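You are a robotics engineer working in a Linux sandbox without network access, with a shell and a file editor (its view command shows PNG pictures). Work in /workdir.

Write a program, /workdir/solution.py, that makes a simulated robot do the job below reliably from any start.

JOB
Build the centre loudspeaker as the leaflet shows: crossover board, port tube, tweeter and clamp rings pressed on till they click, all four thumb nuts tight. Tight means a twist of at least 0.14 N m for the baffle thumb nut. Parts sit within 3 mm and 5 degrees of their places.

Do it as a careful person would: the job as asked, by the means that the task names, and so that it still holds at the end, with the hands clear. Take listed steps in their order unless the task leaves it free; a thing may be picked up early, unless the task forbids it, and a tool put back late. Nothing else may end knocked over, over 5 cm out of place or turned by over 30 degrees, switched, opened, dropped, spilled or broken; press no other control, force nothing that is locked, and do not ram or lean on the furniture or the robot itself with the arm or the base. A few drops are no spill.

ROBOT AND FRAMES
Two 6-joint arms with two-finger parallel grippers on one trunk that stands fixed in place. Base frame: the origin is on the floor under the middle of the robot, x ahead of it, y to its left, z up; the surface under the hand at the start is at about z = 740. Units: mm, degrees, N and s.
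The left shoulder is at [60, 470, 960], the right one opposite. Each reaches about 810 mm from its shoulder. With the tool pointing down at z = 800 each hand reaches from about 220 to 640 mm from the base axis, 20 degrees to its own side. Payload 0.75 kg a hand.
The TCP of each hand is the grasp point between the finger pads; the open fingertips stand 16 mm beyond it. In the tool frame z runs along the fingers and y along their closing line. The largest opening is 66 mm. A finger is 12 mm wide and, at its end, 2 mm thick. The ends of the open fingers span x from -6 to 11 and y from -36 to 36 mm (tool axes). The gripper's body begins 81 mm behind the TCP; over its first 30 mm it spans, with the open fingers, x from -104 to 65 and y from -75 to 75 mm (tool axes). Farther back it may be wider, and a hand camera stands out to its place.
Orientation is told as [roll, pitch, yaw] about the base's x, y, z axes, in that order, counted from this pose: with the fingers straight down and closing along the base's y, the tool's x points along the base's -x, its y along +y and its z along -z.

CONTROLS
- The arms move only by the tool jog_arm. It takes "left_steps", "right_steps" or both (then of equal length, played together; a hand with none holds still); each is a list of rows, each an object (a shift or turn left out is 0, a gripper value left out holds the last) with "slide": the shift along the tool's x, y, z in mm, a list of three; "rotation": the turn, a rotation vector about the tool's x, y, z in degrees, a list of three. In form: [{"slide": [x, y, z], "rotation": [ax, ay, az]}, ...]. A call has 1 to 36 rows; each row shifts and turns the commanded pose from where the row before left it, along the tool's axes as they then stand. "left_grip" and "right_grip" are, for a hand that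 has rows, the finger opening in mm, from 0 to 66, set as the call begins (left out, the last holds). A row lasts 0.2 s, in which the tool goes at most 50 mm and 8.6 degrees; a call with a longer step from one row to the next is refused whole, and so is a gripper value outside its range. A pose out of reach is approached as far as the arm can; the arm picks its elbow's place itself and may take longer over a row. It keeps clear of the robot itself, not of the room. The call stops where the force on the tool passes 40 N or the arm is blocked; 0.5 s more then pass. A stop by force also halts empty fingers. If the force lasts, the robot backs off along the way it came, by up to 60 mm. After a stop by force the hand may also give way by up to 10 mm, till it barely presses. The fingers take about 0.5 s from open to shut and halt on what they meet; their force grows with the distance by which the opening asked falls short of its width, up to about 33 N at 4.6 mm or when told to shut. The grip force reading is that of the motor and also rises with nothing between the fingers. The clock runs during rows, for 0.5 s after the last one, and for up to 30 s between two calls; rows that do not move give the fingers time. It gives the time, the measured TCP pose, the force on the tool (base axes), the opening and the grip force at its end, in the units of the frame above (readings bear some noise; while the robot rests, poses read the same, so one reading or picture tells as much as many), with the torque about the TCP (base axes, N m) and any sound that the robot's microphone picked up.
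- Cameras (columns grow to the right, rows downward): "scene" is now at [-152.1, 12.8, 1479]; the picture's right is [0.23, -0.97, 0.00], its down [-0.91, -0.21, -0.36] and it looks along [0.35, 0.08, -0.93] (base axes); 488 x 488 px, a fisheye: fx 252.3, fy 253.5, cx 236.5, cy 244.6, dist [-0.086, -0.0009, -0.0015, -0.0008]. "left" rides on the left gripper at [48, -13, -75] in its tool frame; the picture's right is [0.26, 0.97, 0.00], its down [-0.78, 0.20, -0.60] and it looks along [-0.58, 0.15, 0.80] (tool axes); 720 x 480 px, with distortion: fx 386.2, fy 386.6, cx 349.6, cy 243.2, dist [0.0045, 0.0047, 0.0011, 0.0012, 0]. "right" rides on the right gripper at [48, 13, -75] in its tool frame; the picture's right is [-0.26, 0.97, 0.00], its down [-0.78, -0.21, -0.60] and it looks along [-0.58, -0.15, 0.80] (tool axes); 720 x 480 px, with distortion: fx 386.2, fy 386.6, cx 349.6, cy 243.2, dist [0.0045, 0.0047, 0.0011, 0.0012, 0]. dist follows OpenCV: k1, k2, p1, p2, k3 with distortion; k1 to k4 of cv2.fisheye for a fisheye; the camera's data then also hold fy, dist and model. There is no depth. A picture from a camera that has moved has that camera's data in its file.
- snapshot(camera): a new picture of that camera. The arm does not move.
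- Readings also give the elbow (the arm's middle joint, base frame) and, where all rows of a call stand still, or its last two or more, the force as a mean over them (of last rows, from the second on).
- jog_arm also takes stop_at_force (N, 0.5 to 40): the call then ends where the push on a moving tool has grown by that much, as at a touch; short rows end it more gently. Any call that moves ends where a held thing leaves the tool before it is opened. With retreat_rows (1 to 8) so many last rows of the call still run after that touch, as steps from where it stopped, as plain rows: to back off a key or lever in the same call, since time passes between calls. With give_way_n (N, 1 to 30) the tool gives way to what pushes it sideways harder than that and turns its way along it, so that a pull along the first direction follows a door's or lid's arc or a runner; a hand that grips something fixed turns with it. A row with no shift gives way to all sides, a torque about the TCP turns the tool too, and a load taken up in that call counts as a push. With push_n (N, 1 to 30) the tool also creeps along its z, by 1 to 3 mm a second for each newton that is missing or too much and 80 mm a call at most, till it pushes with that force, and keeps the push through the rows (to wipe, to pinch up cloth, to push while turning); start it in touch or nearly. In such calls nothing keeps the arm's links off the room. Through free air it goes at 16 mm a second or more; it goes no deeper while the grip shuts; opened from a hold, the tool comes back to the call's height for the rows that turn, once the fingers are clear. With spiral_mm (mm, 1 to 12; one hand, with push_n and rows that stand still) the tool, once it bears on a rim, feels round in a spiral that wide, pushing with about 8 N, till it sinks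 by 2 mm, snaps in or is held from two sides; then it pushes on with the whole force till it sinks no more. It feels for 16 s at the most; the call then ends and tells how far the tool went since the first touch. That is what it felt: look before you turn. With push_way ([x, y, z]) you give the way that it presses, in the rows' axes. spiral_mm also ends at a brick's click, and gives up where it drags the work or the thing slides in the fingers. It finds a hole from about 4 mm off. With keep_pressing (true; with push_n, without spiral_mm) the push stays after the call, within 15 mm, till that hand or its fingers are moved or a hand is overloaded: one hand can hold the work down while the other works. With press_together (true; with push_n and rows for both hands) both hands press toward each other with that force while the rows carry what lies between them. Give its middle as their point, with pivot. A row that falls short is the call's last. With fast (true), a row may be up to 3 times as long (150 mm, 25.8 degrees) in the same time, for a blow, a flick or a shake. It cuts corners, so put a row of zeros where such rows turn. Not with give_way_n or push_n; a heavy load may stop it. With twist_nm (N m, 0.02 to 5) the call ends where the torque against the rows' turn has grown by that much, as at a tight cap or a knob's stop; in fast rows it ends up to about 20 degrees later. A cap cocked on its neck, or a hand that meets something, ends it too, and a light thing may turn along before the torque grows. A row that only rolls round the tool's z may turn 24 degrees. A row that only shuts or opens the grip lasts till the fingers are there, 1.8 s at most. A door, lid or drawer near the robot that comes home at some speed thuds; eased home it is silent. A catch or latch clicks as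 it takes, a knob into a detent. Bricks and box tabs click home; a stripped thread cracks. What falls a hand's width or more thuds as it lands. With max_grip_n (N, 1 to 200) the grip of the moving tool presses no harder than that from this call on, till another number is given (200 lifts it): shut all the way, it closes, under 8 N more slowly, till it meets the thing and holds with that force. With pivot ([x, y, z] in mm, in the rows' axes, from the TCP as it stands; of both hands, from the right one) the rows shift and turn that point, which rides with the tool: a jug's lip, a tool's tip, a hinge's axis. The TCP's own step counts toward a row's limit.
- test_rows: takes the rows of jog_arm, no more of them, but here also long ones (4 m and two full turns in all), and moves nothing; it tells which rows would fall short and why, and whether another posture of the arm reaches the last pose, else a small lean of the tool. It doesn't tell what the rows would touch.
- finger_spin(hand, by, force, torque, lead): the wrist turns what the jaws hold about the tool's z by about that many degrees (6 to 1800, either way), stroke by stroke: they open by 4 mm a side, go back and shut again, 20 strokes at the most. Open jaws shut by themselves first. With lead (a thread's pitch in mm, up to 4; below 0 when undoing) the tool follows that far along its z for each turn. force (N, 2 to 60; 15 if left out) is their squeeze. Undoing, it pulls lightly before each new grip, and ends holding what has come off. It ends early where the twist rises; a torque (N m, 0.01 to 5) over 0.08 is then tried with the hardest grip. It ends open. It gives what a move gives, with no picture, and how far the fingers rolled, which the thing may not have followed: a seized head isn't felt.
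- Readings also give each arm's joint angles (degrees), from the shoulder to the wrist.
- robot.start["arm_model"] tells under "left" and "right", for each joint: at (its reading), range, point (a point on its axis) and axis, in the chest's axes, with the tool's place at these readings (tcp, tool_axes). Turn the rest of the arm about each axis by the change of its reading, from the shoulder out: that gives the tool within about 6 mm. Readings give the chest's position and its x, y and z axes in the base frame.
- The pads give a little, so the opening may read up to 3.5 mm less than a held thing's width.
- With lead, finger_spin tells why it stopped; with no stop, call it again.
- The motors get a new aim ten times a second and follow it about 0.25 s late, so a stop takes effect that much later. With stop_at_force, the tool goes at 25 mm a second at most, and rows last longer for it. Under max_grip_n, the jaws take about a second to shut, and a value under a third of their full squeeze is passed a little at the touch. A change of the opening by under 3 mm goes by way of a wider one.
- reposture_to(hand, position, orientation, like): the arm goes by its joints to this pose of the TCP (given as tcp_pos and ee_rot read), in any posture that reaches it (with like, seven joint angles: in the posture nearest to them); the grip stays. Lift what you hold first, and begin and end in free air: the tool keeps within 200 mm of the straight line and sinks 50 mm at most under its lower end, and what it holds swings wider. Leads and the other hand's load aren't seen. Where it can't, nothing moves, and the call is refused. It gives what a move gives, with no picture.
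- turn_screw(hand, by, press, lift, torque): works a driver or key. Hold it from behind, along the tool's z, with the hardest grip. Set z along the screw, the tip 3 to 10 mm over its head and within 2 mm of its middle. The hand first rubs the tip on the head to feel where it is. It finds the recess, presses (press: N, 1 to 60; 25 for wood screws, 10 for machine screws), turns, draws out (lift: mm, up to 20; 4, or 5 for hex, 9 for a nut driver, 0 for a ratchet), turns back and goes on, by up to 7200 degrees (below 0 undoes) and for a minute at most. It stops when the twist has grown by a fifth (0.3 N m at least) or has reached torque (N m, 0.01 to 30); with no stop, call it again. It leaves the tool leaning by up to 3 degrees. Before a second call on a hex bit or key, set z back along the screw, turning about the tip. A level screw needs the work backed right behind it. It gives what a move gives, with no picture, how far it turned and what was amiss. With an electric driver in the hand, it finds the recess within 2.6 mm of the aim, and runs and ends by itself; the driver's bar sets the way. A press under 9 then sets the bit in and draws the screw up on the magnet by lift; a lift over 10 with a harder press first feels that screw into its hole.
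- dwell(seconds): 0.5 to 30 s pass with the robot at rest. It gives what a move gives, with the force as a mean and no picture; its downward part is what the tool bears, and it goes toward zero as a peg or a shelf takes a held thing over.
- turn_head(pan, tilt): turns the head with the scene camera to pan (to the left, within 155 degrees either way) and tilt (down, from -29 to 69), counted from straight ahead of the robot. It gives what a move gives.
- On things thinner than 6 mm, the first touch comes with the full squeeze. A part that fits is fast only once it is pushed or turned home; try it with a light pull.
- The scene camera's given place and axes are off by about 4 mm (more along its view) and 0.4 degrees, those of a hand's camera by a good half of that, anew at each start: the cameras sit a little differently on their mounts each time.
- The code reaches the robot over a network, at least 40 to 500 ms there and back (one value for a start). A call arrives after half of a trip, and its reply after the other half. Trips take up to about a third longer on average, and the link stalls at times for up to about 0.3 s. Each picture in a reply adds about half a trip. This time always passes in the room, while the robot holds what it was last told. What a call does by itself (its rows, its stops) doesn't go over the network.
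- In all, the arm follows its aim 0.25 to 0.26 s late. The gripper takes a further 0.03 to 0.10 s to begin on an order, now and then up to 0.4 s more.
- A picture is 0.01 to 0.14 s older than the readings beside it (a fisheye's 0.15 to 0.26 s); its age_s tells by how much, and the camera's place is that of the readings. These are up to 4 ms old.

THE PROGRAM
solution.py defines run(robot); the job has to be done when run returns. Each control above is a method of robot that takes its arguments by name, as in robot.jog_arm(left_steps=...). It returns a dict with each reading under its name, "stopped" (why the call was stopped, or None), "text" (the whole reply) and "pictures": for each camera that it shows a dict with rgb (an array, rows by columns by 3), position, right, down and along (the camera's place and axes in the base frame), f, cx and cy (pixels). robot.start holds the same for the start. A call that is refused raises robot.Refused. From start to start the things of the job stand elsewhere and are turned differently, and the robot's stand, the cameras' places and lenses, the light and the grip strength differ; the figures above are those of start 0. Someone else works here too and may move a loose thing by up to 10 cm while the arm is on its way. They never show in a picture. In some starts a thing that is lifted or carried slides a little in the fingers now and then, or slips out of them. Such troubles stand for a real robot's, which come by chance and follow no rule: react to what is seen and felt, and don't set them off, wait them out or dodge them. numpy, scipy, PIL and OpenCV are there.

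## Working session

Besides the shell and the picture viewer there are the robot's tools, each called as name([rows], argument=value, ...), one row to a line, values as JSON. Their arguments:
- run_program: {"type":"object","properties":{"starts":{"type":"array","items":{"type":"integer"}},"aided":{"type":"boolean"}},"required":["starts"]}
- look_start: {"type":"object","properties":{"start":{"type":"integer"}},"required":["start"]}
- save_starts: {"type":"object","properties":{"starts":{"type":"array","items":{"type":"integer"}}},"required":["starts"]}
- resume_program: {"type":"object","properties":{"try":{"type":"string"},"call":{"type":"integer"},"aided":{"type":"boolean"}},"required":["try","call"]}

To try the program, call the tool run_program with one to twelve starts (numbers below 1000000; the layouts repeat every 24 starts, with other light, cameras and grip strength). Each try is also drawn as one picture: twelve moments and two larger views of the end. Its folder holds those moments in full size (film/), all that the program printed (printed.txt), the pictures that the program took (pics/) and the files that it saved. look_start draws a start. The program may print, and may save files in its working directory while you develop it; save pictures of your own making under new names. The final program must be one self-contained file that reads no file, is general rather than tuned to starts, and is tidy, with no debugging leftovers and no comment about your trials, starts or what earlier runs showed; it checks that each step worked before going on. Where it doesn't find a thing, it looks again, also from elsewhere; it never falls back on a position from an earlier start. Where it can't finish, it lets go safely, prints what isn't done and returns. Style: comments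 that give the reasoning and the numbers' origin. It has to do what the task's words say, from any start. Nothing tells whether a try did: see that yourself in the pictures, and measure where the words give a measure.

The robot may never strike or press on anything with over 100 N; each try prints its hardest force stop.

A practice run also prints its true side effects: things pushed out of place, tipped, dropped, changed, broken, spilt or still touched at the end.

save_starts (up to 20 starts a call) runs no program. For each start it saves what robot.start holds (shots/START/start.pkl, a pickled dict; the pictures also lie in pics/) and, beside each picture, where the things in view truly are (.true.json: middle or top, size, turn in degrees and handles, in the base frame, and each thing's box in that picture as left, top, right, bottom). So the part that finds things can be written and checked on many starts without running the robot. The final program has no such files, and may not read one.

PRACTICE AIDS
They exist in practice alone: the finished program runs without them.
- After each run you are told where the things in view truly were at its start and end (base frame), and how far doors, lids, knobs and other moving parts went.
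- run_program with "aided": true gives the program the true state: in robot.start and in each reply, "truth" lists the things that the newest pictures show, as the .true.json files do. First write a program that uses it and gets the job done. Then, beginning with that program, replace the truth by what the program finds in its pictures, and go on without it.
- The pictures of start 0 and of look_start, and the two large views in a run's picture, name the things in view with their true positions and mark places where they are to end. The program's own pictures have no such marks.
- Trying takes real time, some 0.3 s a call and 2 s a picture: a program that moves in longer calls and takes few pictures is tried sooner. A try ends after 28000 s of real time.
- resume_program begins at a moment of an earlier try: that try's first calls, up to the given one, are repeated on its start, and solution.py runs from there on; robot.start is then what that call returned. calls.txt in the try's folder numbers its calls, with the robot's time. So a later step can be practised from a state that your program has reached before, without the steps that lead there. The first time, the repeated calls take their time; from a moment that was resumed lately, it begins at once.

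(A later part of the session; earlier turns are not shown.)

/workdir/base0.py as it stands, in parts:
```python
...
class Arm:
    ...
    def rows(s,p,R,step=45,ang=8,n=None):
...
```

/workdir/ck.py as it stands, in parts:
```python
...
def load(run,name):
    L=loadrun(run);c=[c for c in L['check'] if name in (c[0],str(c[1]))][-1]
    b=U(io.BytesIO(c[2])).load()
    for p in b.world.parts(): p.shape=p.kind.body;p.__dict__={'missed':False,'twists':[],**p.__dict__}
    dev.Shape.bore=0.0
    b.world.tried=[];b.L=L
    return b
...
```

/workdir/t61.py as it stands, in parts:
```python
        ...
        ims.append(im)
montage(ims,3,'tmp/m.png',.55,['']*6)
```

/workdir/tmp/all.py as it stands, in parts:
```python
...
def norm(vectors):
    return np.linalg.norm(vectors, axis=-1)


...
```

run_program(starts=[40,41,42,44,45,46,47,59,67,29])

```text
start 40: the program ran to its end; ended at 2354 s after 1157 calls; force stops 0; side effects: none; picture: runs/026_start40/film.png
truly, at the start (base frame, mm): speaker cabinet middle [528.0, 61.0, 788.0], turned -86.0 degrees; window brace middle [507.0, 338.0, 778.0], turned 2.0 degrees; front baffle middle [469.0, 476.0, 762.0], turned 2.0 degrees; felt pad middle [334.0, 195.0, 751.0], turned -64.0 degrees; felt pad middle [398.0, 85.0, 751.0], turned -74.0 degrees; woofer middle [512.0, -156.0, 767.0], turned 13.0 degrees; woofer middle [714.0, -211.0, 761.0], turned -148.0 degrees; crossover board middle [575.0, 340.0, 757.0], turned -88.0 degrees; tweeter middle [600.0, -433.0, 752.0], turned 13.0 degrees; port tube middle [360.0, -310.0, 773.0], turned -77.0 degrees; clamp ring middle [387.0, -234.0, 752.0], turned 123.0 degrees; clamp ring middle [501.0, -443.0, 746.0], turned -110.0 degrees; baffle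 thumb nut middle [354.0, -164.0, 753.0], turned -122.0 degrees; baffle thumb nut middle [428.0, 147.0, 747.0], turned -159.0 degrees; baffle thumb nut middle [411.0, -49.0, 747.0], turned 20.0 degrees; baffle thumb nut middle [328.0, 16.0, 747.0], turned 51.0 degrees
truly, at the end (base frame, mm): speaker cabinet middle [358.0, 74.0, 788.0], turned -90.0 degrees; front baffle middle [359.0, 67.0, 819.0], turned -90.0 degrees; woofer middle [358.0, 113.0, 811.0], turned 162.0 degrees; woofer middle [359.0, -7.0, 811.0], turned -12.0 degrees; tweeter middle [359.0, 53.0, 821.0], turned -2.0 degrees; port tube middle [358.0, 171.0, 806.0], turned -17.0 degrees; clamp ring middle [358.0, 113.0, 830.0], turned -160.0 degrees; clamp ring middle [359.0, -7.0, 830.0], turned -50.0 degrees; baffle thumb nut middle [403.0, -66.0, 831.0], turned 3.0 degrees; orange plug middle [350.0, -571.0, 746.0], turned -175.0 degrees; orange plug middle [390.0, -571.0, 746.0], turned -80.0 degrees; red plug middle [424.0, -571.0, 746.0], turned -6.0 degrees; red plug middle [464.0, -571.0, 746.0], turned -144.0 degrees; orange lead middle [370.0, -713.0, 742.0]; yellow plug middle [498.0, -571.0, 746.0], turned -175.0 degrees; speaker panel tray middle [472.0, 401.0, 749.0], turned -88.0 degrees
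Trying again: the felt pad is no longer where it lay.
The loudspeaker is built.

start 41: the program ran to its end; ended at 2183 s after 1130 calls; force stops 1, the hardest at 40 N; side effects: none; picture: runs/026_start41/film.png
truly, at the start (base frame, mm): speaker cabinet middle [387.0, 133.0, 788.0], turned 50.0 degrees; window brace middle [512.0, 380.0, 778.0], turned 0.0 degrees; front baffle middle [480.0, 520.0, 762.0], turned 0.0 degrees; felt pad middle [606.0, 242.0, 751.0], turned 51.0 degrees; felt pad middle [435.0, 397.0, 757.0], turned -110.0 degrees; woofer middle [691.0, -240.0, 761.0], turned -28.0 degrees; woofer middle [496.0, -372.0, 761.0], turned -124.0 degrees; crossover board middle [580.0, 380.0, 757.0], turned -90.0 degrees; tweeter middle [386.0, -354.0, 752.0], turned 75.0 degrees; port tube middle [288.0, -160.0, 767.0], turned 34.0 degrees; clamp ring middle [620.0, 135.0, 746.0], turned -40.0 degrees; clamp ring middle [492.0, -96.0, 752.0], turned 129.0 degrees; baffle thumb nut middle [559.0, -291.0, 753.0], turned -23.0 degrees; baffle thumb nut middle [568.0, -152.0, 753.0], turned -128.0 degrees; baffle thumb nut middle [600.0, 23.0, 747.0], turned -113.0 degrees; baffle thumb nut middle [379.0, -203.0, 753.0], turned 12.0 degrees
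truly, at the end (base frame, mm): speaker cabinet middle [400.0, 119.0, 788.0], turned 55.0 degrees; front baffle middle [404.0, 124.0, 819.0], turned 55.0 degrees; woofer middle [447.0, 185.0, 811.0], turned 137.0 degrees; woofer middle [377.0, 86.0, 811.0], turned 172.0 degrees; tweeter middle [412.0, 135.0, 821.0], turned 55.0 degrees; port tube middle [344.0, 39.0, 806.0], turned -167.0 degrees; clamp ring middle [377.0, 86.0, 830.0], turned 43.0 degrees; clamp ring middle [447.0, 184.0, 830.0], turned 4.0 degrees; baffle thumb nut middle [517.0, 208.0, 831.0], turned -21.0 degrees; baffle thumb nut middle [363.0, -11.0, 831.0], turned 1.0 degrees; orange plug middle [350.0, -521.0, 746.0], turned -175.0 degrees; orange plug middle [390.0, -521.0, 746.0], turned -80.0 degrees; red plug middle [424.0, -521.0, 746.0], turned -6.0 degrees; orange lead middle [370.0, -663.0, 742.0]; red plug middle [464.0, -521.0, 746.0], turned -144.0 degrees; yellow plug middle [498.0, -521.0, 746.0], turned -175.0 degrees
Trying again: the fingers did not get the thumb nut.
Trying again: the woofer slipped out of the fingers.
The loudspeaker is built.

start 42: the program ran to its end; ended at 2246 s after 1192 calls; force stops 0; side effects: none; picture: runs/026_start42/film.png
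truly, at the start (base frame, mm): speaker cabinet middle [546.0, -36.0, 788.0], turned -9.0 degrees; window brace middle [562.0, 280.0, 778.0], turned 0.0 degrees; front baffle middle [530.0, 420.0, 762.0], turned 0.0 degrees; felt pad middle [420.0, 280.0, 757.0], turned 0.0 degrees; felt pad middle [419.0, 130.0, 751.0], turned -43.0 degrees; woofer middle [605.0, -212.0, 767.0], turned -90.0 degrees; woofer middle [362.0, -376.0, 761.0], turned -49.0 degrees; crossover board middle [646.0, 117.0, 751.0], turned -9.0 degrees; tweeter middle [678.0, -330.0, 752.0], turned -28.0 degrees; port tube middle [691.0, -474.0, 767.0], turned 118.0 degrees; clamp ring middle [515.0, -212.0, 752.0], turned -90.0 degrees; clamp ring middle [515.0, -300.0, 752.0], turned -90.0 degrees; baffle thumb nut middle [469.0, -474.0, 747.0], turned -119.0 degrees; baffle thumb nut middle [617.0, -142.0, 747.0], turned -81.0 degrees; baffle thumb nut middle [445.0, -220.0, 753.0], turned 175.0 degrees; baffle thumb nut middle [617.0, -401.0, 753.0], turned -180.0 degrees
truly, at the end (base frame, mm): speaker cabinet middle [405.0, 46.0, 788.0], turned -96.0 degrees; front baffle middle [404.0, 39.0, 819.0], turned -96.0 degrees; woofer middle [409.0, 85.0, 811.0], turned 26.0 degrees; woofer middle [397.0, -34.0, 811.0], turned -11.0 degrees; tweeter middle [403.0, 25.0, 821.0], turned 56.0 degrees; port tube middle [415.0, 143.0, 806.0], turned -158.0 degrees; clamp ring middle [409.0, 85.0, 830.0], turned -169.0 degrees; clamp ring middle [397.0, -34.0, 830.0], turned -47.0 degrees; baffle thumb nut middle [435.0, -98.0, 831.0], turned -101.0 degrees; baffle thumb nut middle [461.0, 169.0, 831.0], turned 82.0 degrees; orange plug middle [400.0, -621.0, 746.0], turned -175.0 degrees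; orange plug middle [440.0, -621.0, 746.0], turned -80.0 degrees; red plug middle [474.0, -621.0, 746.0], turned -6.0 degrees; blue gig t-shirt middle [492.0, 749.0, 793.0], its own corners (two of the hem, then the upper outer ends) [[582.0, 719.0, 742.0], [537.0, 737.0, 741.0], [568.0, 809.0, 755.0], [570.0, 787.0, 742.0]], the middle of its top edge [450.0, 748.0, 838.0], 10% lying open; red plug middle [514.0, -621.0, 746.0], turned -144.0 degrees; orange lead middle [420.0, -763.0, 742.0]
Trying again: the felt pad is no longer where it lay.
The loudspeaker is built.

start 44: the program ran to its end; ended at 2493 s after 1351 calls; force stops 0; side effects: none; picture: runs/026_start44/film.png
truly, at the start (base frame, mm): speaker cabinet middle [450.0, 20.0, 788.0], turned -90.0 degrees; window brace middle [462.0, 280.0, 778.0], turned 0.0 degrees; front baffle middle [430.0, 420.0, 762.0], turned 0.0 degrees; felt pad middle [333.0, 103.0, 751.0], turned 39.0 degrees; felt pad middle [527.0, 279.0, 757.0], turned -113.0 degrees; woofer middle [420.0, -193.0, 767.0], turned -85.0 degrees; woofer middle [336.0, -100.0, 761.0], turned -60.0 degrees; crossover board middle [625.0, 278.0, 751.0], turned -179.0 degrees; tweeter middle [635.0, -429.0, 752.0], turned 28.0 degrees; port tube middle [373.0, -318.0, 773.0], turned -58.0 degrees; clamp ring middle [470.0, -486.0, 746.0], turned -26.0 degrees; clamp ring middle [571.0, -75.0, 746.0], turned -44.0 degrees; baffle thumb nut middle [593.0, 45.0, 747.0], turned 148.0 degrees; baffle thumb nut middle [638.0, -263.0, 747.0], turned 27.0 degrees; baffle thumb nut middle [575.0, -301.0, 747.0], turned 25.0 degrees; speaker driver tray middle [420.0, -290.0, 746.0], turned -90.0 degrees
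truly, at the end (base frame, mm): speaker cabinet middle [351.0, 42.0, 788.0], turned -92.0 degrees; front baffle middle [352.0, 36.0, 819.0], turned -92.0 degrees; felt pad middle [349.0, -59.0, 760.0], turned 88.0 degrees; woofer middle [349.0, -38.0, 811.0], turned -72.0 degrees; woofer middle [353.0, 82.0, 811.0], turned -133.0 degrees; tweeter middle [351.0, 22.0, 821.0], turned 86.0 degrees; port tube middle [355.0, 140.0, 806.0], turned 0.0 degrees; clamp ring middle [353.0, 82.0, 830.0], turned -137.0 degrees; clamp ring middle [349.0, -38.0, 830.0], turned 44.0 degrees; baffle thumb nut middle [391.0, -100.0, 831.0], turned 91.0 degrees; baffle thumb nut middle [399.0, 168.0, 831.0], turned 58.0 degrees; orange plug middle [300.0, -621.0, 746.0], turned -175.0 degrees; orange plug middle [340.0, -621.0, 746.0], turned -80.0 degrees; red plug middle [374.0, -621.0, 746.0], turned -6.0 degrees; red plug middle [414.0, -621.0, 746.0], turned -144.0 degrees; blue gig t-shirt middle [392.0, 749.0, 793.0], its own corners (two of the hem, then the upper outer ends) [[482.0, 719.0, 742.0], [437.0, 737.0, 741.0], [468.0, 809.0, 755.0], [470.0, 787.0, 742.0]], the middle of its top edge [350.0, 748.0, 838.0], 10% lying open
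Trying again: the thumb nut is not between the fingers.
The loudspeaker is built.

start 45: the program ran to its end; ended at 1532 s after 778 calls; force stops 10, the hardest at 61 N; side effects: none; picture: runs/026_start45/film.png
truly, at the start (base frame, mm): speaker cabinet middle [549.0, 154.0, 788.0], turned -93.0 degrees; window brace middle [522.0, 431.0, 778.0], turned 1.0 degrees; front baffle middle [488.0, 570.0, 762.0], turned 1.0 degrees; felt pad middle [380.0, 428.0, 757.0], turned 1.0 degrees; felt pad middle [397.0, 233.0, 751.0], turned -87.0 degrees; woofer middle [313.0, -64.0, 761.0], turned 121.0 degrees; woofer middle [483.0, -73.0, 767.0], turned -123.0 degrees; crossover board middle [467.0, 427.0, 757.0], turned -72.0 degrees; tweeter middle [368.0, -187.0, 758.0], turned 180.0 degrees; port tube middle [623.0, -165.0, 767.0], turned -102.0 degrees; clamp ring middle [690.0, -260.0, 746.0], turned 9.0 degrees; clamp ring middle [372.0, 46.0, 746.0], turned -93.0 degrees; baffle thumb nut middle [429.0, -164.0, 753.0], turned -32.0 degrees; baffle thumb nut middle [443.0, 163.0, 747.0], turned 60.0 degrees; baffle thumb nut middle [392.0, -303.0, 747.0], turned 173.0 degrees; baffle thumb nut middle [374.0, 105.0, 747.0], turned 81.0 degrees
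truly, at the end (base frame, mm): speaker cabinet middle [460.0, 338.0, 794.0], turned -111.0 degrees; window brace middle [485.0, 402.0, 790.0], turned 69.0 degrees; front baffle middle [459.0, 330.0, 826.0], turned -111.0 degrees; felt pad middle [470.0, 366.0, 768.0], turned 69.0 degrees; felt pad middle [425.0, 245.0, 763.0], turned 70.0 degrees; woofer middle [313.0, -64.0, 761.0], turned 121.0 degrees; woofer middle [483.0, -73.0, 767.0], turned -123.0 degrees; crossover board middle [448.0, 305.0, 770.0], turned -111.0 degrees; tweeter middle [368.0, -186.0, 758.0], turned 179.0 degrees; port tube middle [623.0, -165.0, 767.0], turned -102.0 degrees; clamp ring middle [690.0, -260.0, 746.0], turned 9.0 degrees; clamp ring middle [393.0, -60.0, 752.0], turned -92.0 degrees; baffle thumb nut middle [392.0, -303.0, 747.0], turned 173.0 degrees; orange plug middle [350.0, -471.0, 746.0], turned -175.0 degrees; orange plug middle [390.0, -471.0, 746.0], turned -80.0 degrees; orange lead middle [370.0, -613.0, 742.0]
Trying again: the thumb nut is not between the fingers.
Trying again: the cabinet is no longer where it stood.
Trying again: the thumb nut is no longer where it lay.
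Trying again: the thumb nut slipped out of the fingers.
Trying again: the left arm was stopped: stopped in row 10 (left hand): the force on the tool passed its limit at 59 N (the readings are from after the stop); the commanded pose is now the measured one.
Trying again: the left arm was stopped: stopped in row 10 (left hand): the force on the tool passed its limit at 40 N (the readings are from after the stop); the commanded pose is now the measured one.
Trying again: the thumb nut slipped out of the fingers.
Trying again: the thumb nut slipped out of the fingers.
Trying again: the cabinet is no longer where it stood.
Stopped: the cabinet is no longer where it stood. Not done: thumb nut, thumb nut, thumb nut, tweeter, port tube, woofer, woofer, clamp ring, clamp ring.

start 46: the program ran to its end; ended at 3273 s after 1776 calls; force stops 0; side effects: none; picture: runs/026_start46/film.png
truly, at the start (base frame, mm): speaker cabinet middle [487.0, 12.0, 788.0], turned -88.0 degrees; window brace middle [480.0, 285.0, 778.0], turned 0.0 degrees; front baffle middle [448.0, 425.0, 762.0], turned 0.0 degrees; felt pad middle [353.0, 94.0, 751.0], turned 37.0 degrees; felt pad middle [366.0, 275.0, 757.0], turned -136.0 degrees; woofer middle [610.0, -100.0, 761.0], turned -161.0 degrees; woofer middle [336.0, -143.0, 761.0], turned -66.0 degrees; crossover board middle [612.0, 23.0, 751.0], turned 130.0 degrees; tweeter middle [303.0, -345.0, 752.0], turned -163.0 degrees; port tube middle [438.0, -311.0, 773.0], turned 150.0 degrees; clamp ring middle [549.0, -515.0, 746.0], turned -63.0 degrees; clamp ring middle [355.0, -504.0, 746.0], turned -80.0 degrees; baffle thumb nut middle [475.0, -219.0, 753.0], turned 79.0 degrees; baffle thumb nut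 middle [594.0, -285.0, 753.0], turned 161.0 degrees; baffle thumb nut middle [351.0, -9.0, 747.0], turned 46.0 degrees; baffle thumb nut middle [594.0, -390.0, 753.0], turned 107.0 degrees
truly, at the end (base frame, mm): speaker cabinet middle [342.0, 43.0, 788.0], turned -87.0 degrees; front baffle middle [343.0, 37.0, 819.0], turned -87.0 degrees; woofer middle [346.0, -37.0, 811.0], turned -83.0 degrees; woofer middle [340.0, 82.0, 811.0], turned -32.0 degrees; tweeter middle [343.0, 23.0, 821.0], turned -56.0 degrees; port tube middle [338.0, 141.0, 806.0], turned -147.0 degrees; clamp ring middle [346.0, -37.0, 830.0], turned -1.0 degrees; clamp ring middle [340.0, 83.0, 830.0], turned -30.0 degrees; baffle thumb nut middle [305.0, -99.0, 831.0], turned 29.0 degrees; baffle thumb nut middle [393.0, -95.0, 831.0], turned 138.0 degrees; orange plug middle [350.0, -621.0, 746.0], turned -175.0 degrees; orange plug middle [390.0, -621.0, 746.0], turned -80.0 degrees; red plug middle [424.0, -621.0, 746.0], turned -6.0 degrees; blue gig t-shirt middle [442.0, 749.0, 793.0], its own corners (two of the hem, then the upper outer ends) [[532.0, 719.0, 742.0], [487.0, 737.0, 741.0], [518.0, 809.0, 755.0], [520.0, 787.0, 742.0]], the middle of its top edge [400.0, 748.0, 838.0], 10% lying open; red plug middle [464.0, -621.0, 746.0], turned -144.0 degrees; yellow plug middle [498.0, -621.0, 746.0], turned -175.0 degrees
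Trying again: the cabinet is no longer where it stood.
Trying again: the cabinet is no longer where it stood.
Trying again: the thumb nut is not between the fingers.
Trying again: the thumb nut is not between the fingers.
Trying again: the thumb nut is not between the fingers.
Trying again: the cabinet is no longer where it stood.
The loudspeaker is built.

start 47: the program ran to its end; ended at 2744 s after 1222 calls; force stops 0; side effects: none; picture: runs/026_start47/film.png
truly, at the start (base frame, mm): speaker cabinet middle [492.0, 33.0, 788.0], turned 8.0 degrees; window brace middle [512.0, 285.0, 778.0], turned 1.0 degrees; front baffle middle [477.0, 424.0, 762.0], turned 1.0 degrees; felt pad middle [370.0, 282.0, 757.0], turned 1.0 degrees; felt pad middle [393.0, 162.0, 751.0], turned -115.0 degrees; woofer middle [555.0, -212.0, 767.0], turned -90.0 degrees; woofer middle [452.0, -339.0, 767.0], turned 156.0 degrees; crossover board middle [580.0, 286.0, 757.0], turned -89.0 degrees; tweeter middle [463.0, -471.0, 752.0], turned 40.0 degrees; port tube middle [375.0, -269.0, 773.0], turned 35.0 degrees; clamp ring middle [402.0, -106.0, 746.0], turned -20.0 degrees; clamp ring middle [735.0, -288.0, 746.0], turned -148.0 degrees; baffle thumb nut middle [640.0, -455.0, 747.0], turned 82.0 degrees; baffle thumb nut middle [535.0, -103.0, 747.0], turned -172.0 degrees; speaker driver tray middle [470.0, -290.0, 746.0], turned -90.0 degrees; speaker panel tray middle [478.0, 349.0, 749.0], turned -89.0 degrees
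truly, at the end (base frame, mm): speaker cabinet middle [359.0, 38.0, 788.0], turned -85.0 degrees; front baffle middle [360.0, 33.0, 819.0], turned -84.0 degrees; woofer middle [367.0, -41.0, 811.0], turned -133.0 degrees; woofer middle [355.0, 78.0, 811.0], turned 13.0 degrees; tweeter middle [361.0, 19.0, 821.0], turned -150.0 degrees; port tube middle [350.0, 136.0, 806.0], turned 55.0 degrees; clamp ring middle [355.0, 78.0, 830.0], turned 21.0 degrees; clamp ring middle [367.0, -41.0, 830.0], turned -7.0 degrees; baffle thumb nut middle [303.0, 161.0, 831.0], turned 27.0 degrees; orange plug middle [350.0, -621.0, 746.0], turned -175.0 degrees; orange plug middle [390.0, -621.0, 746.0], turned -80.0 degrees; red plug middle [424.0, -621.0, 746.0], turned -6.0 degrees; red plug middle [464.0, -621.0, 746.0], turned -144.0 degrees; blue gig t-shirt middle [442.0, 749.0, 793.0], its own corners (two of the hem, then the upper outer ends) [[532.0, 719.0, 742.0], [487.0, 737.0, 741.0], [518.0, 809.0, 755.0], [520.0, 787.0, 742.0]], the middle of its top edge [400.0, 748.0, 838.0], 10% lying open; yellow plug middle [498.0, -621.0, 746.0], turned -175.0 degrees; orange lead middle [370.0, -763.0, 742.0]
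Trying again: the clamp ring is no longer where it lay.
The loudspeaker is built.

start 59: the program ran to its end; ended at 2635 s after 1439 calls; force stops 0; side effects: none; picture: runs/026_start59/film.png
truly, at the start (base frame, mm): speaker cabinet middle [414.0, 130.0, 788.0], turned -31.0 degrees; window brace middle [476.0, 378.0, 778.0], turned 4.0 degrees; front baffle middle [433.0, 515.0, 762.0], turned 4.0 degrees; felt pad middle [335.0, 367.0, 757.0], turned 4.0 degrees; felt pad middle [409.0, 373.0, 757.0], turned 4.0 degrees; woofer middle [502.0, -152.0, 767.0], turned -148.0 degrees; woofer middle [638.0, -216.0, 761.0], turned -8.0 degrees; crossover board middle [551.0, 390.0, 757.0], turned 12.0 degrees; tweeter middle [341.0, -165.0, 758.0], turned -26.0 degrees; port tube middle [562.0, -375.0, 767.0], turned -72.0 degrees; clamp ring middle [415.0, -112.0, 752.0], turned -90.0 degrees; clamp ring middle [415.0, -200.0, 752.0], turned -90.0 degrees; baffle thumb nut middle [365.0, -380.0, 747.0], turned -165.0 degrees; baffle thumb nut middle [566.0, -25.0, 747.0], turned -46.0 degrees; baffle thumb nut middle [357.0, -291.0, 753.0], turned 34.0 degrees; speaker driver tray middle [420.0, -190.0, 746.0], turned -90.0 degrees
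truly, at the end (base frame, mm): speaker cabinet middle [372.0, 216.0, 788.0], turned 1.0 degrees; front baffle middle [379.0, 216.0, 819.0], turned 1.0 degrees; woofer middle [333.0, 214.0, 811.0], turned -117.0 degrees; woofer middle [453.0, 217.0, 811.0], turned 41.0 degrees; tweeter middle [393.0, 216.0, 821.0], turned 17.0 degrees; port tube middle [275.0, 214.0, 806.0], turned -11.0 degrees; clamp ring middle [333.0, 215.0, 830.0], turned 90.0 degrees; clamp ring middle [453.0, 217.0, 830.0], turned -39.0 degrees; baffle thumb nut middle [513.0, 174.0, 831.0], turned -128.0 degrees; orange plug middle [300.0, -521.0, 746.0], turned -175.0 degrees; orange plug middle [340.0, -521.0, 746.0], turned -80.0 degrees; red plug middle [374.0, -521.0, 746.0], turned -6.0 degrees; red plug middle [414.0, -521.0, 746.0], turned -144.0 degrees; orange lead middle [320.0, -663.0, 742.0]; yellow plug middle [448.0, -521.0, 746.0], turned -175.0 degrees; red lead middle [394.0, -663.0, 742.0]
Trying again: the thumb nut is not between the fingers.
Trying again: the thumb nut is not between the fingers.
Trying again: the thumb nut is not between the fingers.
Trying again: the thumb nut is not between the fingers.
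Trying again: the thumb nut is not between the fingers.
The loudspeaker is built.

start 67: the program ran to its end; ended at 2347 s after 1279 calls; force stops 0; side effects: none; picture: runs/026_start67/film.png
truly, at the start (base frame, mm): speaker cabinet middle [500.0, 170.0, 788.0], turned -90.0 degrees; window brace middle [512.0, 430.0, 778.0], turned 0.0 degrees; front baffle middle [480.0, 570.0, 762.0], turned 0.0 degrees; felt pad middle [370.0, 430.0, 757.0], turned 0.0 degrees; felt pad middle [445.0, 430.0, 757.0], turned 0.0 degrees; woofer middle [359.0, -49.0, 767.0], turned -144.0 degrees; woofer middle [625.0, 92.0, 761.0], turned 53.0 degrees; crossover board middle [376.0, 290.0, 751.0], turned -34.0 degrees; tweeter middle [646.0, -73.0, 752.0], turned -177.0 degrees; port tube middle [690.0, -281.0, 767.0], turned 132.0 degrees; clamp ring middle [376.0, 179.0, 746.0], turned -41.0 degrees; clamp ring middle [677.0, -178.0, 746.0], turned 20.0 degrees; baffle thumb nut middle [439.0, -340.0, 747.0], turned -93.0 degrees; baffle thumb nut middle [554.0, -152.0, 753.0], turned 171.0 degrees; baffle thumb nut middle [325.0, 99.0, 747.0], turned -145.0 degrees; speaker driver tray middle [470.0, -140.0, 746.0], turned -90.0 degrees
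truly, at the end (base frame, mm): speaker cabinet middle [377.0, 195.0, 788.0], turned -85.0 degrees; front baffle middle [378.0, 188.0, 819.0], turned -85.0 degrees; woofer middle [374.0, 234.0, 811.0], turned 38.0 degrees; woofer middle [385.0, 114.0, 811.0], turned 148.0 degrees; tweeter middle [380.0, 174.0, 821.0], turned 52.0 degrees; port tube middle [369.0, 292.0, 806.0], turned -179.0 degrees; clamp ring middle [374.0, 234.0, 830.0], turned -8.0 degrees; clamp ring middle [385.0, 115.0, 830.0], turned -125.0 degrees; baffle thumb nut middle [433.0, 59.0, 831.0], turned 138.0 degrees; orange plug middle [350.0, -471.0, 746.0], turned -175.0 degrees; orange plug middle [390.0, -471.0, 746.0], turned -80.0 degrees; orange lead middle [370.0, -613.0, 742.0]; red plug middle [424.0, -471.0, 746.0], turned -6.0 degrees; red lead middle [444.0, -613.0, 742.0]; red plug middle [464.0, -471.0, 746.0], turned -144.0 degrees; speaker panel tray middle [480.0, 495.0, 749.0], turned -90.0 degrees
Trying again: the thumb nut is not between the fingers.
The loudspeaker is built.

start 29: the program ran to its end; ended at 2526 s after 1199 calls; force stops 0; side effects: none; picture: runs/026_start29/film.png
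truly, at the start (base frame, mm): speaker cabinet middle [533.0, 84.0, 788.0], turned 88.0 degrees; window brace middle [512.0, 330.0, 778.0], turned 0.0 degrees; front baffle middle [480.0, 470.0, 762.0], turned 0.0 degrees; felt pad middle [370.0, 330.0, 757.0], turned 0.0 degrees; felt pad middle [393.0, 158.0, 751.0], turned 37.0 degrees; woofer middle [310.0, -233.0, 761.0], turned -5.0 degrees; woofer middle [627.0, -123.0, 761.0], turned -154.0 degrees; crossover board middle [580.0, 330.0, 757.0], turned -90.0 degrees; tweeter middle [575.0, -281.0, 758.0], turned -78.0 degrees; port tube middle [397.0, -7.0, 767.0], turned -11.0 degrees; clamp ring middle [473.0, -170.0, 752.0], turned 77.0 degrees; clamp ring middle [414.0, -318.0, 752.0], turned -158.0 degrees; baffle thumb nut middle [652.0, -333.0, 747.0], turned 16.0 degrees; baffle thumb nut middle [368.0, 65.0, 747.0], turned 63.0 degrees; baffle thumb nut middle [349.0, -397.0, 747.0], turned 55.0 degrees; baffle thumb nut middle [636.0, -242.0, 747.0], turned -169.0 degrees
truly, at the end (base frame, mm): speaker cabinet middle [376.0, 89.0, 788.0], turned 82.0 degrees; front baffle middle [378.0, 94.0, 819.0], turned 82.0 degrees; woofer middle [372.0, 49.0, 811.0], turned 167.0 degrees; woofer middle [388.0, 167.0, 811.0], turned 18.0 degrees; tweeter middle [380.0, 108.0, 821.0], turned -70.0 degrees; port tube middle [363.0, -9.0, 806.0], turned -20.0 degrees; clamp ring middle [388.0, 167.0, 830.0], turned 173.0 degrees; clamp ring middle [372.0, 48.0, 830.0], turned 28.0 degrees; baffle thumb nut middle [352.0, 233.0, 831.0], turned 58.0 degrees; baffle thumb nut middle [440.0, 221.0, 831.0], turned -129.0 degrees; orange plug middle [350.0, -571.0, 746.0], turned -175.0 degrees; orange plug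 middle [390.0, -571.0, 746.0], turned -80.0 degrees; red plug middle [424.0, -571.0, 746.0], turned -6.0 degrees; red plug middle [464.0, -571.0, 746.0], turned -144.0 degrees; orange lead middle [370.0, -713.0, 742.0]; yellow plug middle [498.0, -571.0, 746.0], turned -175.0 degrees
Trying again: the felt pad is no longer where it lay.
Trying again: the woofer has turned too far in the fingers.
Trying again: the clamp ring has turned too far in the fingers.
The loudspeaker is built.
```

View /workdir/runs/026_start45/film.png

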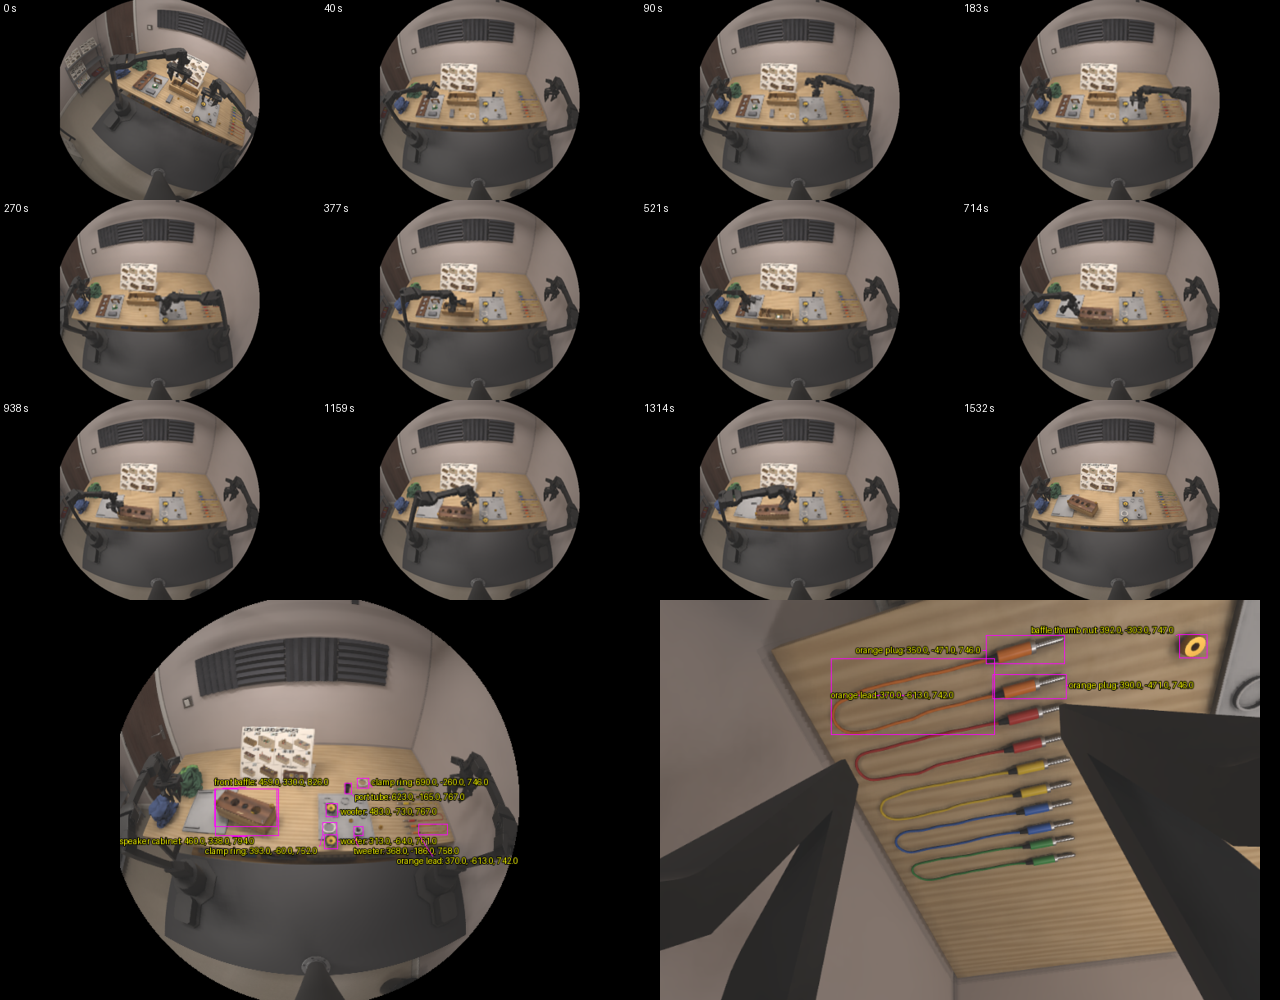

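```bash
cd /workdir; cp -r src bak/src9; cp solution.py bak/final026.py; sed -n '400,402p' runs/026_start45/calls.txt | cut -c1-200; grep -n -i "stop" runs/026_start45/calls.txt | cut -c1-130 | head -20; ls runs/026_start45/pics | grep png | tail -90 | tr '\n' ' ' | sed 's/.png//g; s/_left/l/g; s/_right/r/g'
```

```text
400 693.8 s jog_arm
401 694.7 s jog_arm
402 695.7 s jog_arm
454l 459l 469l 480l 490l 500l 511l 518l 533l 542l 571l 573l 576l 583l 585l 588l 593l 597l 599l 603l 613l 623l 632l 642l 652l 659l 667l 669l 671l 674l 676l 679l 683_scene 685l 687l 689l 691l 693l 695l 697l 699l 701l 704l 711l 714l 716l 719l 721l 723l 725l 727l 729l 731l 733l 735l 737l 739l 741l 744l 751l 763l 765l 767l 769l 771l 773l 775l 777l 779l 781l 783l 785l 788l 790l 793l 801l 806l 808l 810l 812l 814l 816l 818l 820l 822l 824l 826l 829l 831l 833l 
```

```bash
cd /workdir && cat > raw.py <<'E'
"""raw.py RUN cols scale n... : montage of raw pictures"""
import sys,glob,cv2,numpy as np
run,cols,sc=sys.argv[1],int(sys.argv[2]),float(sys.argv[3]);T=[]
for n in sys.argv[4:]:
    im=cv2.imread(glob.glob(f'runs/{run}/pics/{int(n):03d}_*.png')[0]);im=cv2.resize(im,(int(720*sc),int(480*sc)),interpolation=cv2.INTER_AREA)
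    cv2.putText(im,n,(3,15),0,.55,(0,255,255),1);T.append(im)
T+=[T[0]*0]*(-len(T)%cols)
cv2.imwrite('tmp/m.png',np.vstack([np.hstack(T[i:i+cols]) for i in range(0,len(T),cols)]))
E
python3 raw.py 026_start45 4 0.45 597 603 642 652 659 667 669 671 674 676 679 701 704 711 714 716; cat runs/026_start45/printed.txt | head -3
```

```text
Trying again: the thumb nut is not between the fingers.
Trying again: the cabinet is no longer where it stood.
Trying again: the thumb nut is no longer where it lay.
```

View /workdir/tmp/m.png

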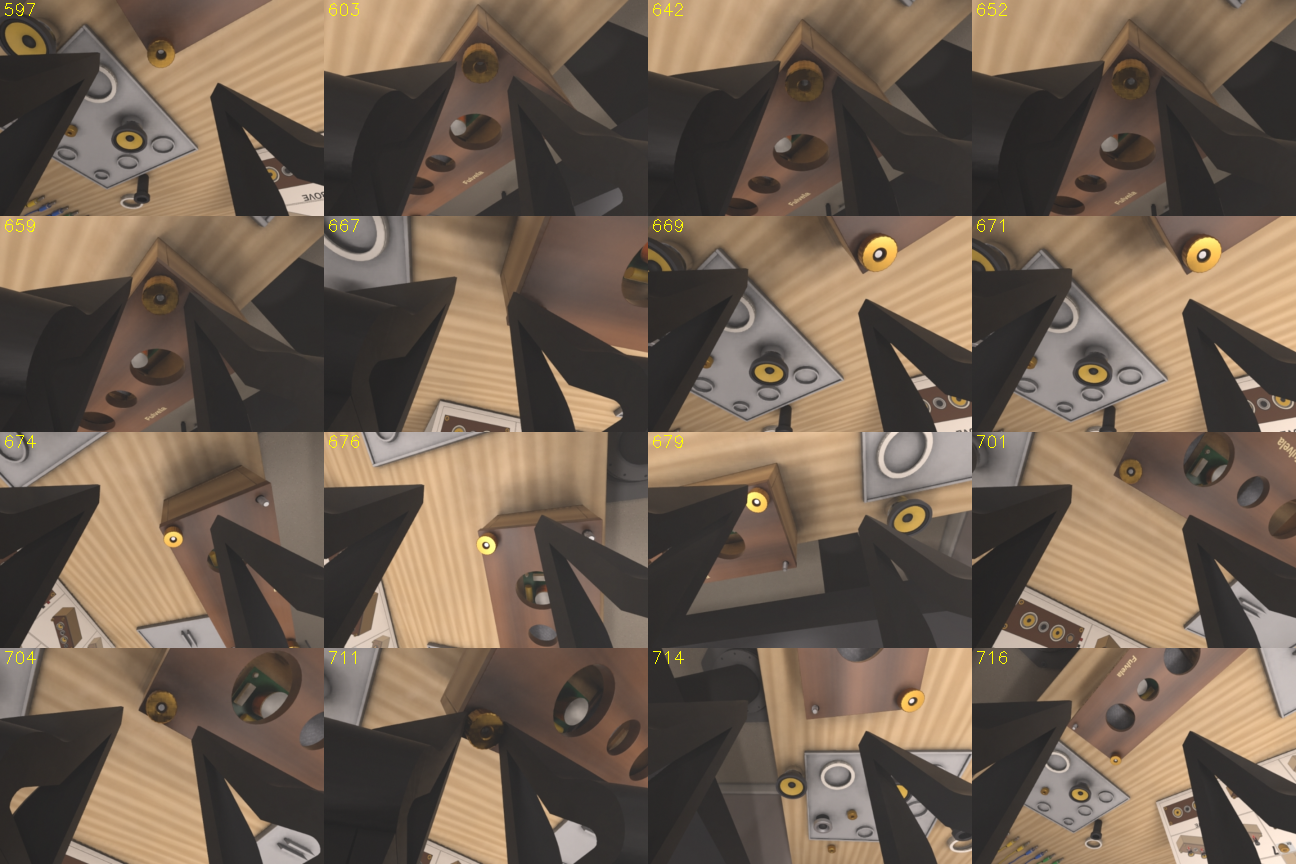

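```bash
cd /workdir && cat > t74.py <<'E'
import glob,re,sys,numpy as np,pickle
for run in sys.argv[1:]:
  for d in sorted(glob.glob(f'runs/{run}_*')):
    T=open(d+'/out.txt').read()
    L=pickle.load(open(d+'/log.pkl','rb'))['log']
    def st(n,step):
        while not (L[n][0]=='snapshot' and L[n][2].get('truth')): n+=step
        tr=L[n][2]['truth']
        c=[t for t in tr if 'cabinet' in t['name']];u=[t for t in tr if 'nut' in t['name']]
        if not c or not u: return np.nan,0,n
        u=min(u,key=lambda t:np.linalg.norm(np.subtract(t['centre'],P)))
        return u['yaw']-c[0]['yaw'],u['centre'][2],n
    S=[int(x) for x in re.findall(r'STEP (?:thumb nut|tweeter) (\d+)',T)];out=[]
    seen={int(m[3]):float(m[1])+float(m[2].split()[2]) for m in re.finditer(r'  nut \S+ \d+ (\S+) \[(.*)\] (\d+)',T)}
    for a,b in zip(S,S[1:]):
        tot=0;cmd=0;first=None;rows=[]
        for n in range(a,b):
            if 'twist_nm' in L[n][1]:
                side='left' if 'left_steps' in L[n][1] else 'right';P=L[n][2][side+'_tcp_pos']
                y0,z0,n0=st(n,-1);y1,z1,_=st(n,1);first=first or z0
                c=abs(L[n][2][side+'_joint angles'][6]-L[n-1][2][side+'_joint angles'][6]);t=(y0-y1+8)%360-8
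                rows.append((c,t,seen.get(n0,np.nan)))
        r=np.array(rows);left=r[::-1,1].cumsum()[::-1]/360
        out.append('%.0f slip %.0f verr %s'%(r[:,1].sum(),(r[:5,0]-r[:5,1]).sum(),np.round((r[:,2]-left)[4:7],1)))
    print(d[9:],' | '.join(out).replace('  ',' '))
E
python3 t74.py 025 024
```

```text
start14 4322 slip -623 verr [-4.2 -3.3 -3.4] | 4312 slip -699 verr [-4.1 -3.2 -3.3] | 4334 slip -643 verr [-3.5 -2.6 -2.5] | 4362 slip -709 verr [-4.8 -3.9 -3.8]
start26 4334 slip -687 verr [-4.2 -3.2 -3.1] | 4322 slip -681 verr [-3.7 -2.8 -3. ] | 4342 slip -732 verr [-3.3 -2.3 -2.2] | 4107 slip -709 verr [-3.8 -2.9 -2.9]
start28 4248 slip -693 verr [-4.8 -3.9 -3.8] | 4100 slip -706 verr [-3.2 -2.2 -2.3] | 4326 slip -684 verr [-4. -3.1 -3. ] | 4282 slip -673 verr [-4.5 -3.6 -3.6]
start30 4258 slip -618 verr [-4.3 -3.3 -3.3] | 4292 slip -600 verr [-4.5 -3.7 -3.8] | 4250 slip -566 verr [-4.5 -3.7 -3.6] | 4248 slip -542 verr [-4.1 -3.2 -3.2]
start31 4242 slip -699 verr [-4.2 -3.2 -3.3] | 4307 slip -676 verr [-4.2 -3.3 -3.4] | 4328 slip -724 verr [-4.1 -3.1 -3.1] | 4328 slip -688 verr [-4.3 -3.4 -3.5]
start33 4328 slip -614 verr [-3.6 -2.7 -2.8] | 4288 slip -615 verr [-4. -3.1 -3.1] | 4336 slip -628 verr [-3.9 -3. -2.9] | 4994 slip -707 verr [-5.4 -4.5 -4.4]
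start34 4304 slip -644 verr [-4.5 -3.6 -3.5] | 4234 slip -647 verr [-3.9 -3.1 -3.2] | 4330 slip -552 verr [-3.4 -2.6 -2.5] | 4248 slip -620 verr [-4.7 -3.8 -3.6]
start35 
start39 4326 slip -684 verr [-3.9 -3. -3. ] | 4805 slip -725 verr [-4.7 -3.7 -3.5] | 4340 slip -687 verr [-3.5 -2.6 -2.7] | 4256 slip -729 verr [-4.4 -3.5 -3.7]
start43 4278 slip -587 verr [-4. -3.2 -3.3] | 4228 slip -510 verr [-4. -3.2 -3.5] | 4318 slip -690 verr [-4.3 -3.5 -3.5] | 4340 slip -643 verr [-3.9 -3. -3. ]
start0 4332 slip -738 verr [-4. -3.1 -3.1] | 4246 slip -714 verr [-4. -3. -3.2] | 4338 slip -695 verr [-3.4 -2.4 -2.5] | 4258 slip -704 verr [-4.8 -3.9 -3.9]
start1 4336 slip -696 verr [-4.4 -3.5 -3.5] | 4121 slip -695 verr [-3.7 -2.7 -2.8] | 4340 slip -736 verr [-3. -2. -1.8] | 4446 slip -739 verr [-4.6 -3.7 -3.7]
start12 4440 slip -708 verr [-4. -3.1 -3.1] | 4316 slip -694 verr [-4.3 -3.4 -3.3] | 4254 slip -693 verr [-3.9 -3. -3.1] | 4125 slip -685 verr [-3.6 -2.7 -2.8]
start13 4336 slip -733 verr [-4.2 -3.3 -3.3] | 4326 slip -734 verr [-4. -3.1 -3. ] | 4342 slip -733 verr [-4.3 -3.3 -3.3] | 4115 slip -728 verr [-3.9 -3. -2.8]
start14 
start3 4336 slip -690 verr [-4.4 -3.4 -3.4] | 3977 slip -685 verr [-3.4 -2.5 -2.4] | 4446 slip -694 verr [-3.7 -2.7 -2.9] | 4260 slip -698 verr [-4.5 -3.6 -3.7]
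start5 4230 slip -669 verr [-4.4 -3.5 -3.4] | 4300 slip -679 verr [-3.8 -2.9 -3.1] | 4254 slip -614 verr [-5. -4.1 -4.2] | 4318 slip -694 verr [-4. -3.1 -3.2]
start8 4348 slip -608 verr [-3.8 -2.9 -2.9] | 4141 slip -524 verr [-4.2 -3.4 -3.3] | 4434 slip -592 verr [-4.2 -3.4 -3.4] | 4318 slip -561 verr [-4.5 -3.8 -3.8]
```

```bash
cd /workdir && python3 - <<'E'
s=open('t74.py').read()
s=s.replace("rows.append((c,t,seen.get(n0,np.nan)))","""
                if rows and rows[-1][3]==n0: rows[-1][0]+=c
                else: rows.append([c,t,seen.get(n0,np.nan),n0])""".lstrip())
s=s.replace("""out.append('%.0f slip %.0f verr %s'%(r[:,1].sum(),(r[:5,0]-r[:5,1]).sum(),np.round((r[:,2]-left)[4:7],1)))""",
"""yN=st(b-1,-1)[0];fin=r[:,1].sum()+(y1-yN+8)%360-8
        out.append('%.0f %.0f s%s'%(r[:,1].sum(),fin,(r[:6,0]-r[:6,1]).round().astype(int).tolist()))""").replace(".replace('  ',' ')",".replace(', ',',')")
open('t74.py','w').write(s)
E
python3 t74.py 025 024
```

```text
start14 2161 2161 s[19,34,2,11,1,3] | 2156 2156 s[6,10,-1,7,-2,5] | 2167 2167 s[7,34,7,-3,7,-2] | 2181 2181 s[7,4,0,2,5,0]
start26 2167 2167 s[19,1,3,1,3,0] | 2161 2161 s[20,5,1,3,2,2] | 2171 2171 s[-2,0,1,3,1,1] | 2132 2132 s[6,3,3,4,0,2]
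start28 2124 2124 s[12,4,2,0,2,3] | 2159 2159 s[8,2,5,6,15,15] | 2163 2163 s[11,9,5,2,2,2] | 2141 2141 s[17,2,18,12,4,10]
start30 2129 2129 s[20,37,-2,36,23,62] | 2146 2146 s[17,30,37,2,-2,36] | 2125 2125 s[2,64,29,39,12,15] | 2124 2124 s[17,62,30,39,0,30]
start31 2121 2121 s[11,4,3,3,2,3] | 2154 2154 s[22,4,3,2,2,2] | 2164 2164 s[3,2,2,2,1,2] | 2164 2164 s[17,3,2,2,2,3]
start33 2164 2164 s[8,34,30,25,21,0] | 2144 2144 s[20,36,4,-2,2,61] | 2168 2168 s[10,34,13,21,32,33] | 2497 2497 s[-3,14,1,24,16,18]
start34 2152 2152 s[19,17,16,12,8,21] | 2117 2117 s[8,18,31,65,30,54] | 2165 2165 s[22,34,67,56,32,32] | 2124 2124 s[6,39,22,32,35,33]
start35 
start39 2163 2163 s[20,2,2,3,2,3] | 2486 2486 s[1,1,2,0,-2,2] | 2170 2170 s[18,2,3,4,1,1] | 2128 2128 s[4,-2,-1,2,4,6]
start43 2139 2139 s[16,44,23,18,16,4] | 2114 2114 s[17,62,60,60,107,15] | 2159 2159 s[4,1,27,35,2,27] | 2170 2170 s[19,16,16,35,20,12]
start0 2166 2166 s[-2,-4,2,1,2,3] | 2123 2123 s[5,2,2,1,2,1] | 2169 2169 s[16,1,2,2,1,1] | 2129 2129 s[10,2,2,2,0,2]
start1 2168 2168 s[14,2,3,1,3,1] | 2154 2154 s[15,1,2,2,1,2] | 2170 2170 s[0,-2,-3,1,2,2] | 2223 2223 s[1,-6,2,3,2,3]
start12 2220 2220 s[8,2,3,6,11,3] | 2158 2158 s[15,2,3,2,1,2] | 2127 2127 s[2,10,14,3,0,1] | 2163 2163 s[17,4,1,3,3,2]
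start13 2168 2168 s[0,0,-2,2,2,3] | 2163 2163 s[-1,-1,1,2,3,2] | 2171 2171 s[1,-1,-3,1,2,2] | 2132 2132 s[0,0,2,2,2,2]
start14 
start3 2168 2168 s[15,4,2,1,3,1] | 2106 2106 s[7,14,1,4,24,-3] | 2223 2223 s[13,5,1,3,2,1] | 2130 2130 s[8,1,13,4,2,14]
start5 2115 2115 s[27,1,4,-1,33,84] | 2150 2150 s[23,1,3,0,2,4] | 2127 2127 s[19,30,18,19,0,32] | 2159 2159 s[13,3,3,4,27,2]
start8 2174 2174 s[21,38,3,-5,62,66] | 2111 2111 s[20,70,24,40,24,66] | 2217 2217 s[17,40,23,34,64,19] | 2159 2159 s[16,34,68,23,63,71]
```

```bash
cd /workdir && cat > t75.py <<'E'
import glob,re,sys,numpy as np,pickle
for run in sys.argv[1:]:
  for d in sorted(glob.glob(f'runs/{run}_*')):
    L=pickle.load(open(d+'/log.pkl','rb'))['log'];R=[];T=open(d+'/out.txt').read();G=[]
    for n,(f,k,r) in enumerate(L):
        if 'twist_nm' in k and not r['stopped']:
            s='left' if 'left_steps' in k else 'right';R.append((r[s+'_finger_gap'],r[s+'_gripper_force']))
    for m in re.finditer(r'pick thumb nut.*\n  hold .* gap (\S+)',T): G.append(float(m[1]))
    if R: print(d[9:],np.median(R,0),np.std(R,0).round(1),'full',np.median(G),end=' | ')
E
python3 t75.py 025 024
```

```text
start14 [19.35  5.2 ] [0.2 1.3] full 18.75 | start26 [19.25  4.2 ] [0.2 1.3] full 18.65 | start28 [19.4  4.4] [0.2 1.3] full 18.5 | start30 [19.5  3.6] [0.3 1. ] full 18.8 | start31 [19.2  4.9] [0.3 0.7] full 18.75 | start33 [19.4  4.8] [0.2 1.2] full 18.7 | start34 [19.5  3.3] [0.2 0.9] full 18.7 | start39 [19.2  5.1] [0.2 1.5] full 18.4 | start43 [19.4  4.2] [0.3 1. ] full 18.5 | start0 [19.2   6.85] [0.2 0.8] full 18.5 | start1 [19.2  6.6] [0.2 1.1] full 18.8 | start12 [19.2   5.45] [0.2 0.9] full 18.7 | start13 [19.1  6.8] [0.2 1. ] full 18.45 | start3 [19.3  4.8] [0.2 2. ] full 18.7 | start5 [19.3  3.7] [0.2 0.9] full 18.7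 | start8 [19.4  4.1] [0.2 0.9] full 18.65 | 
```

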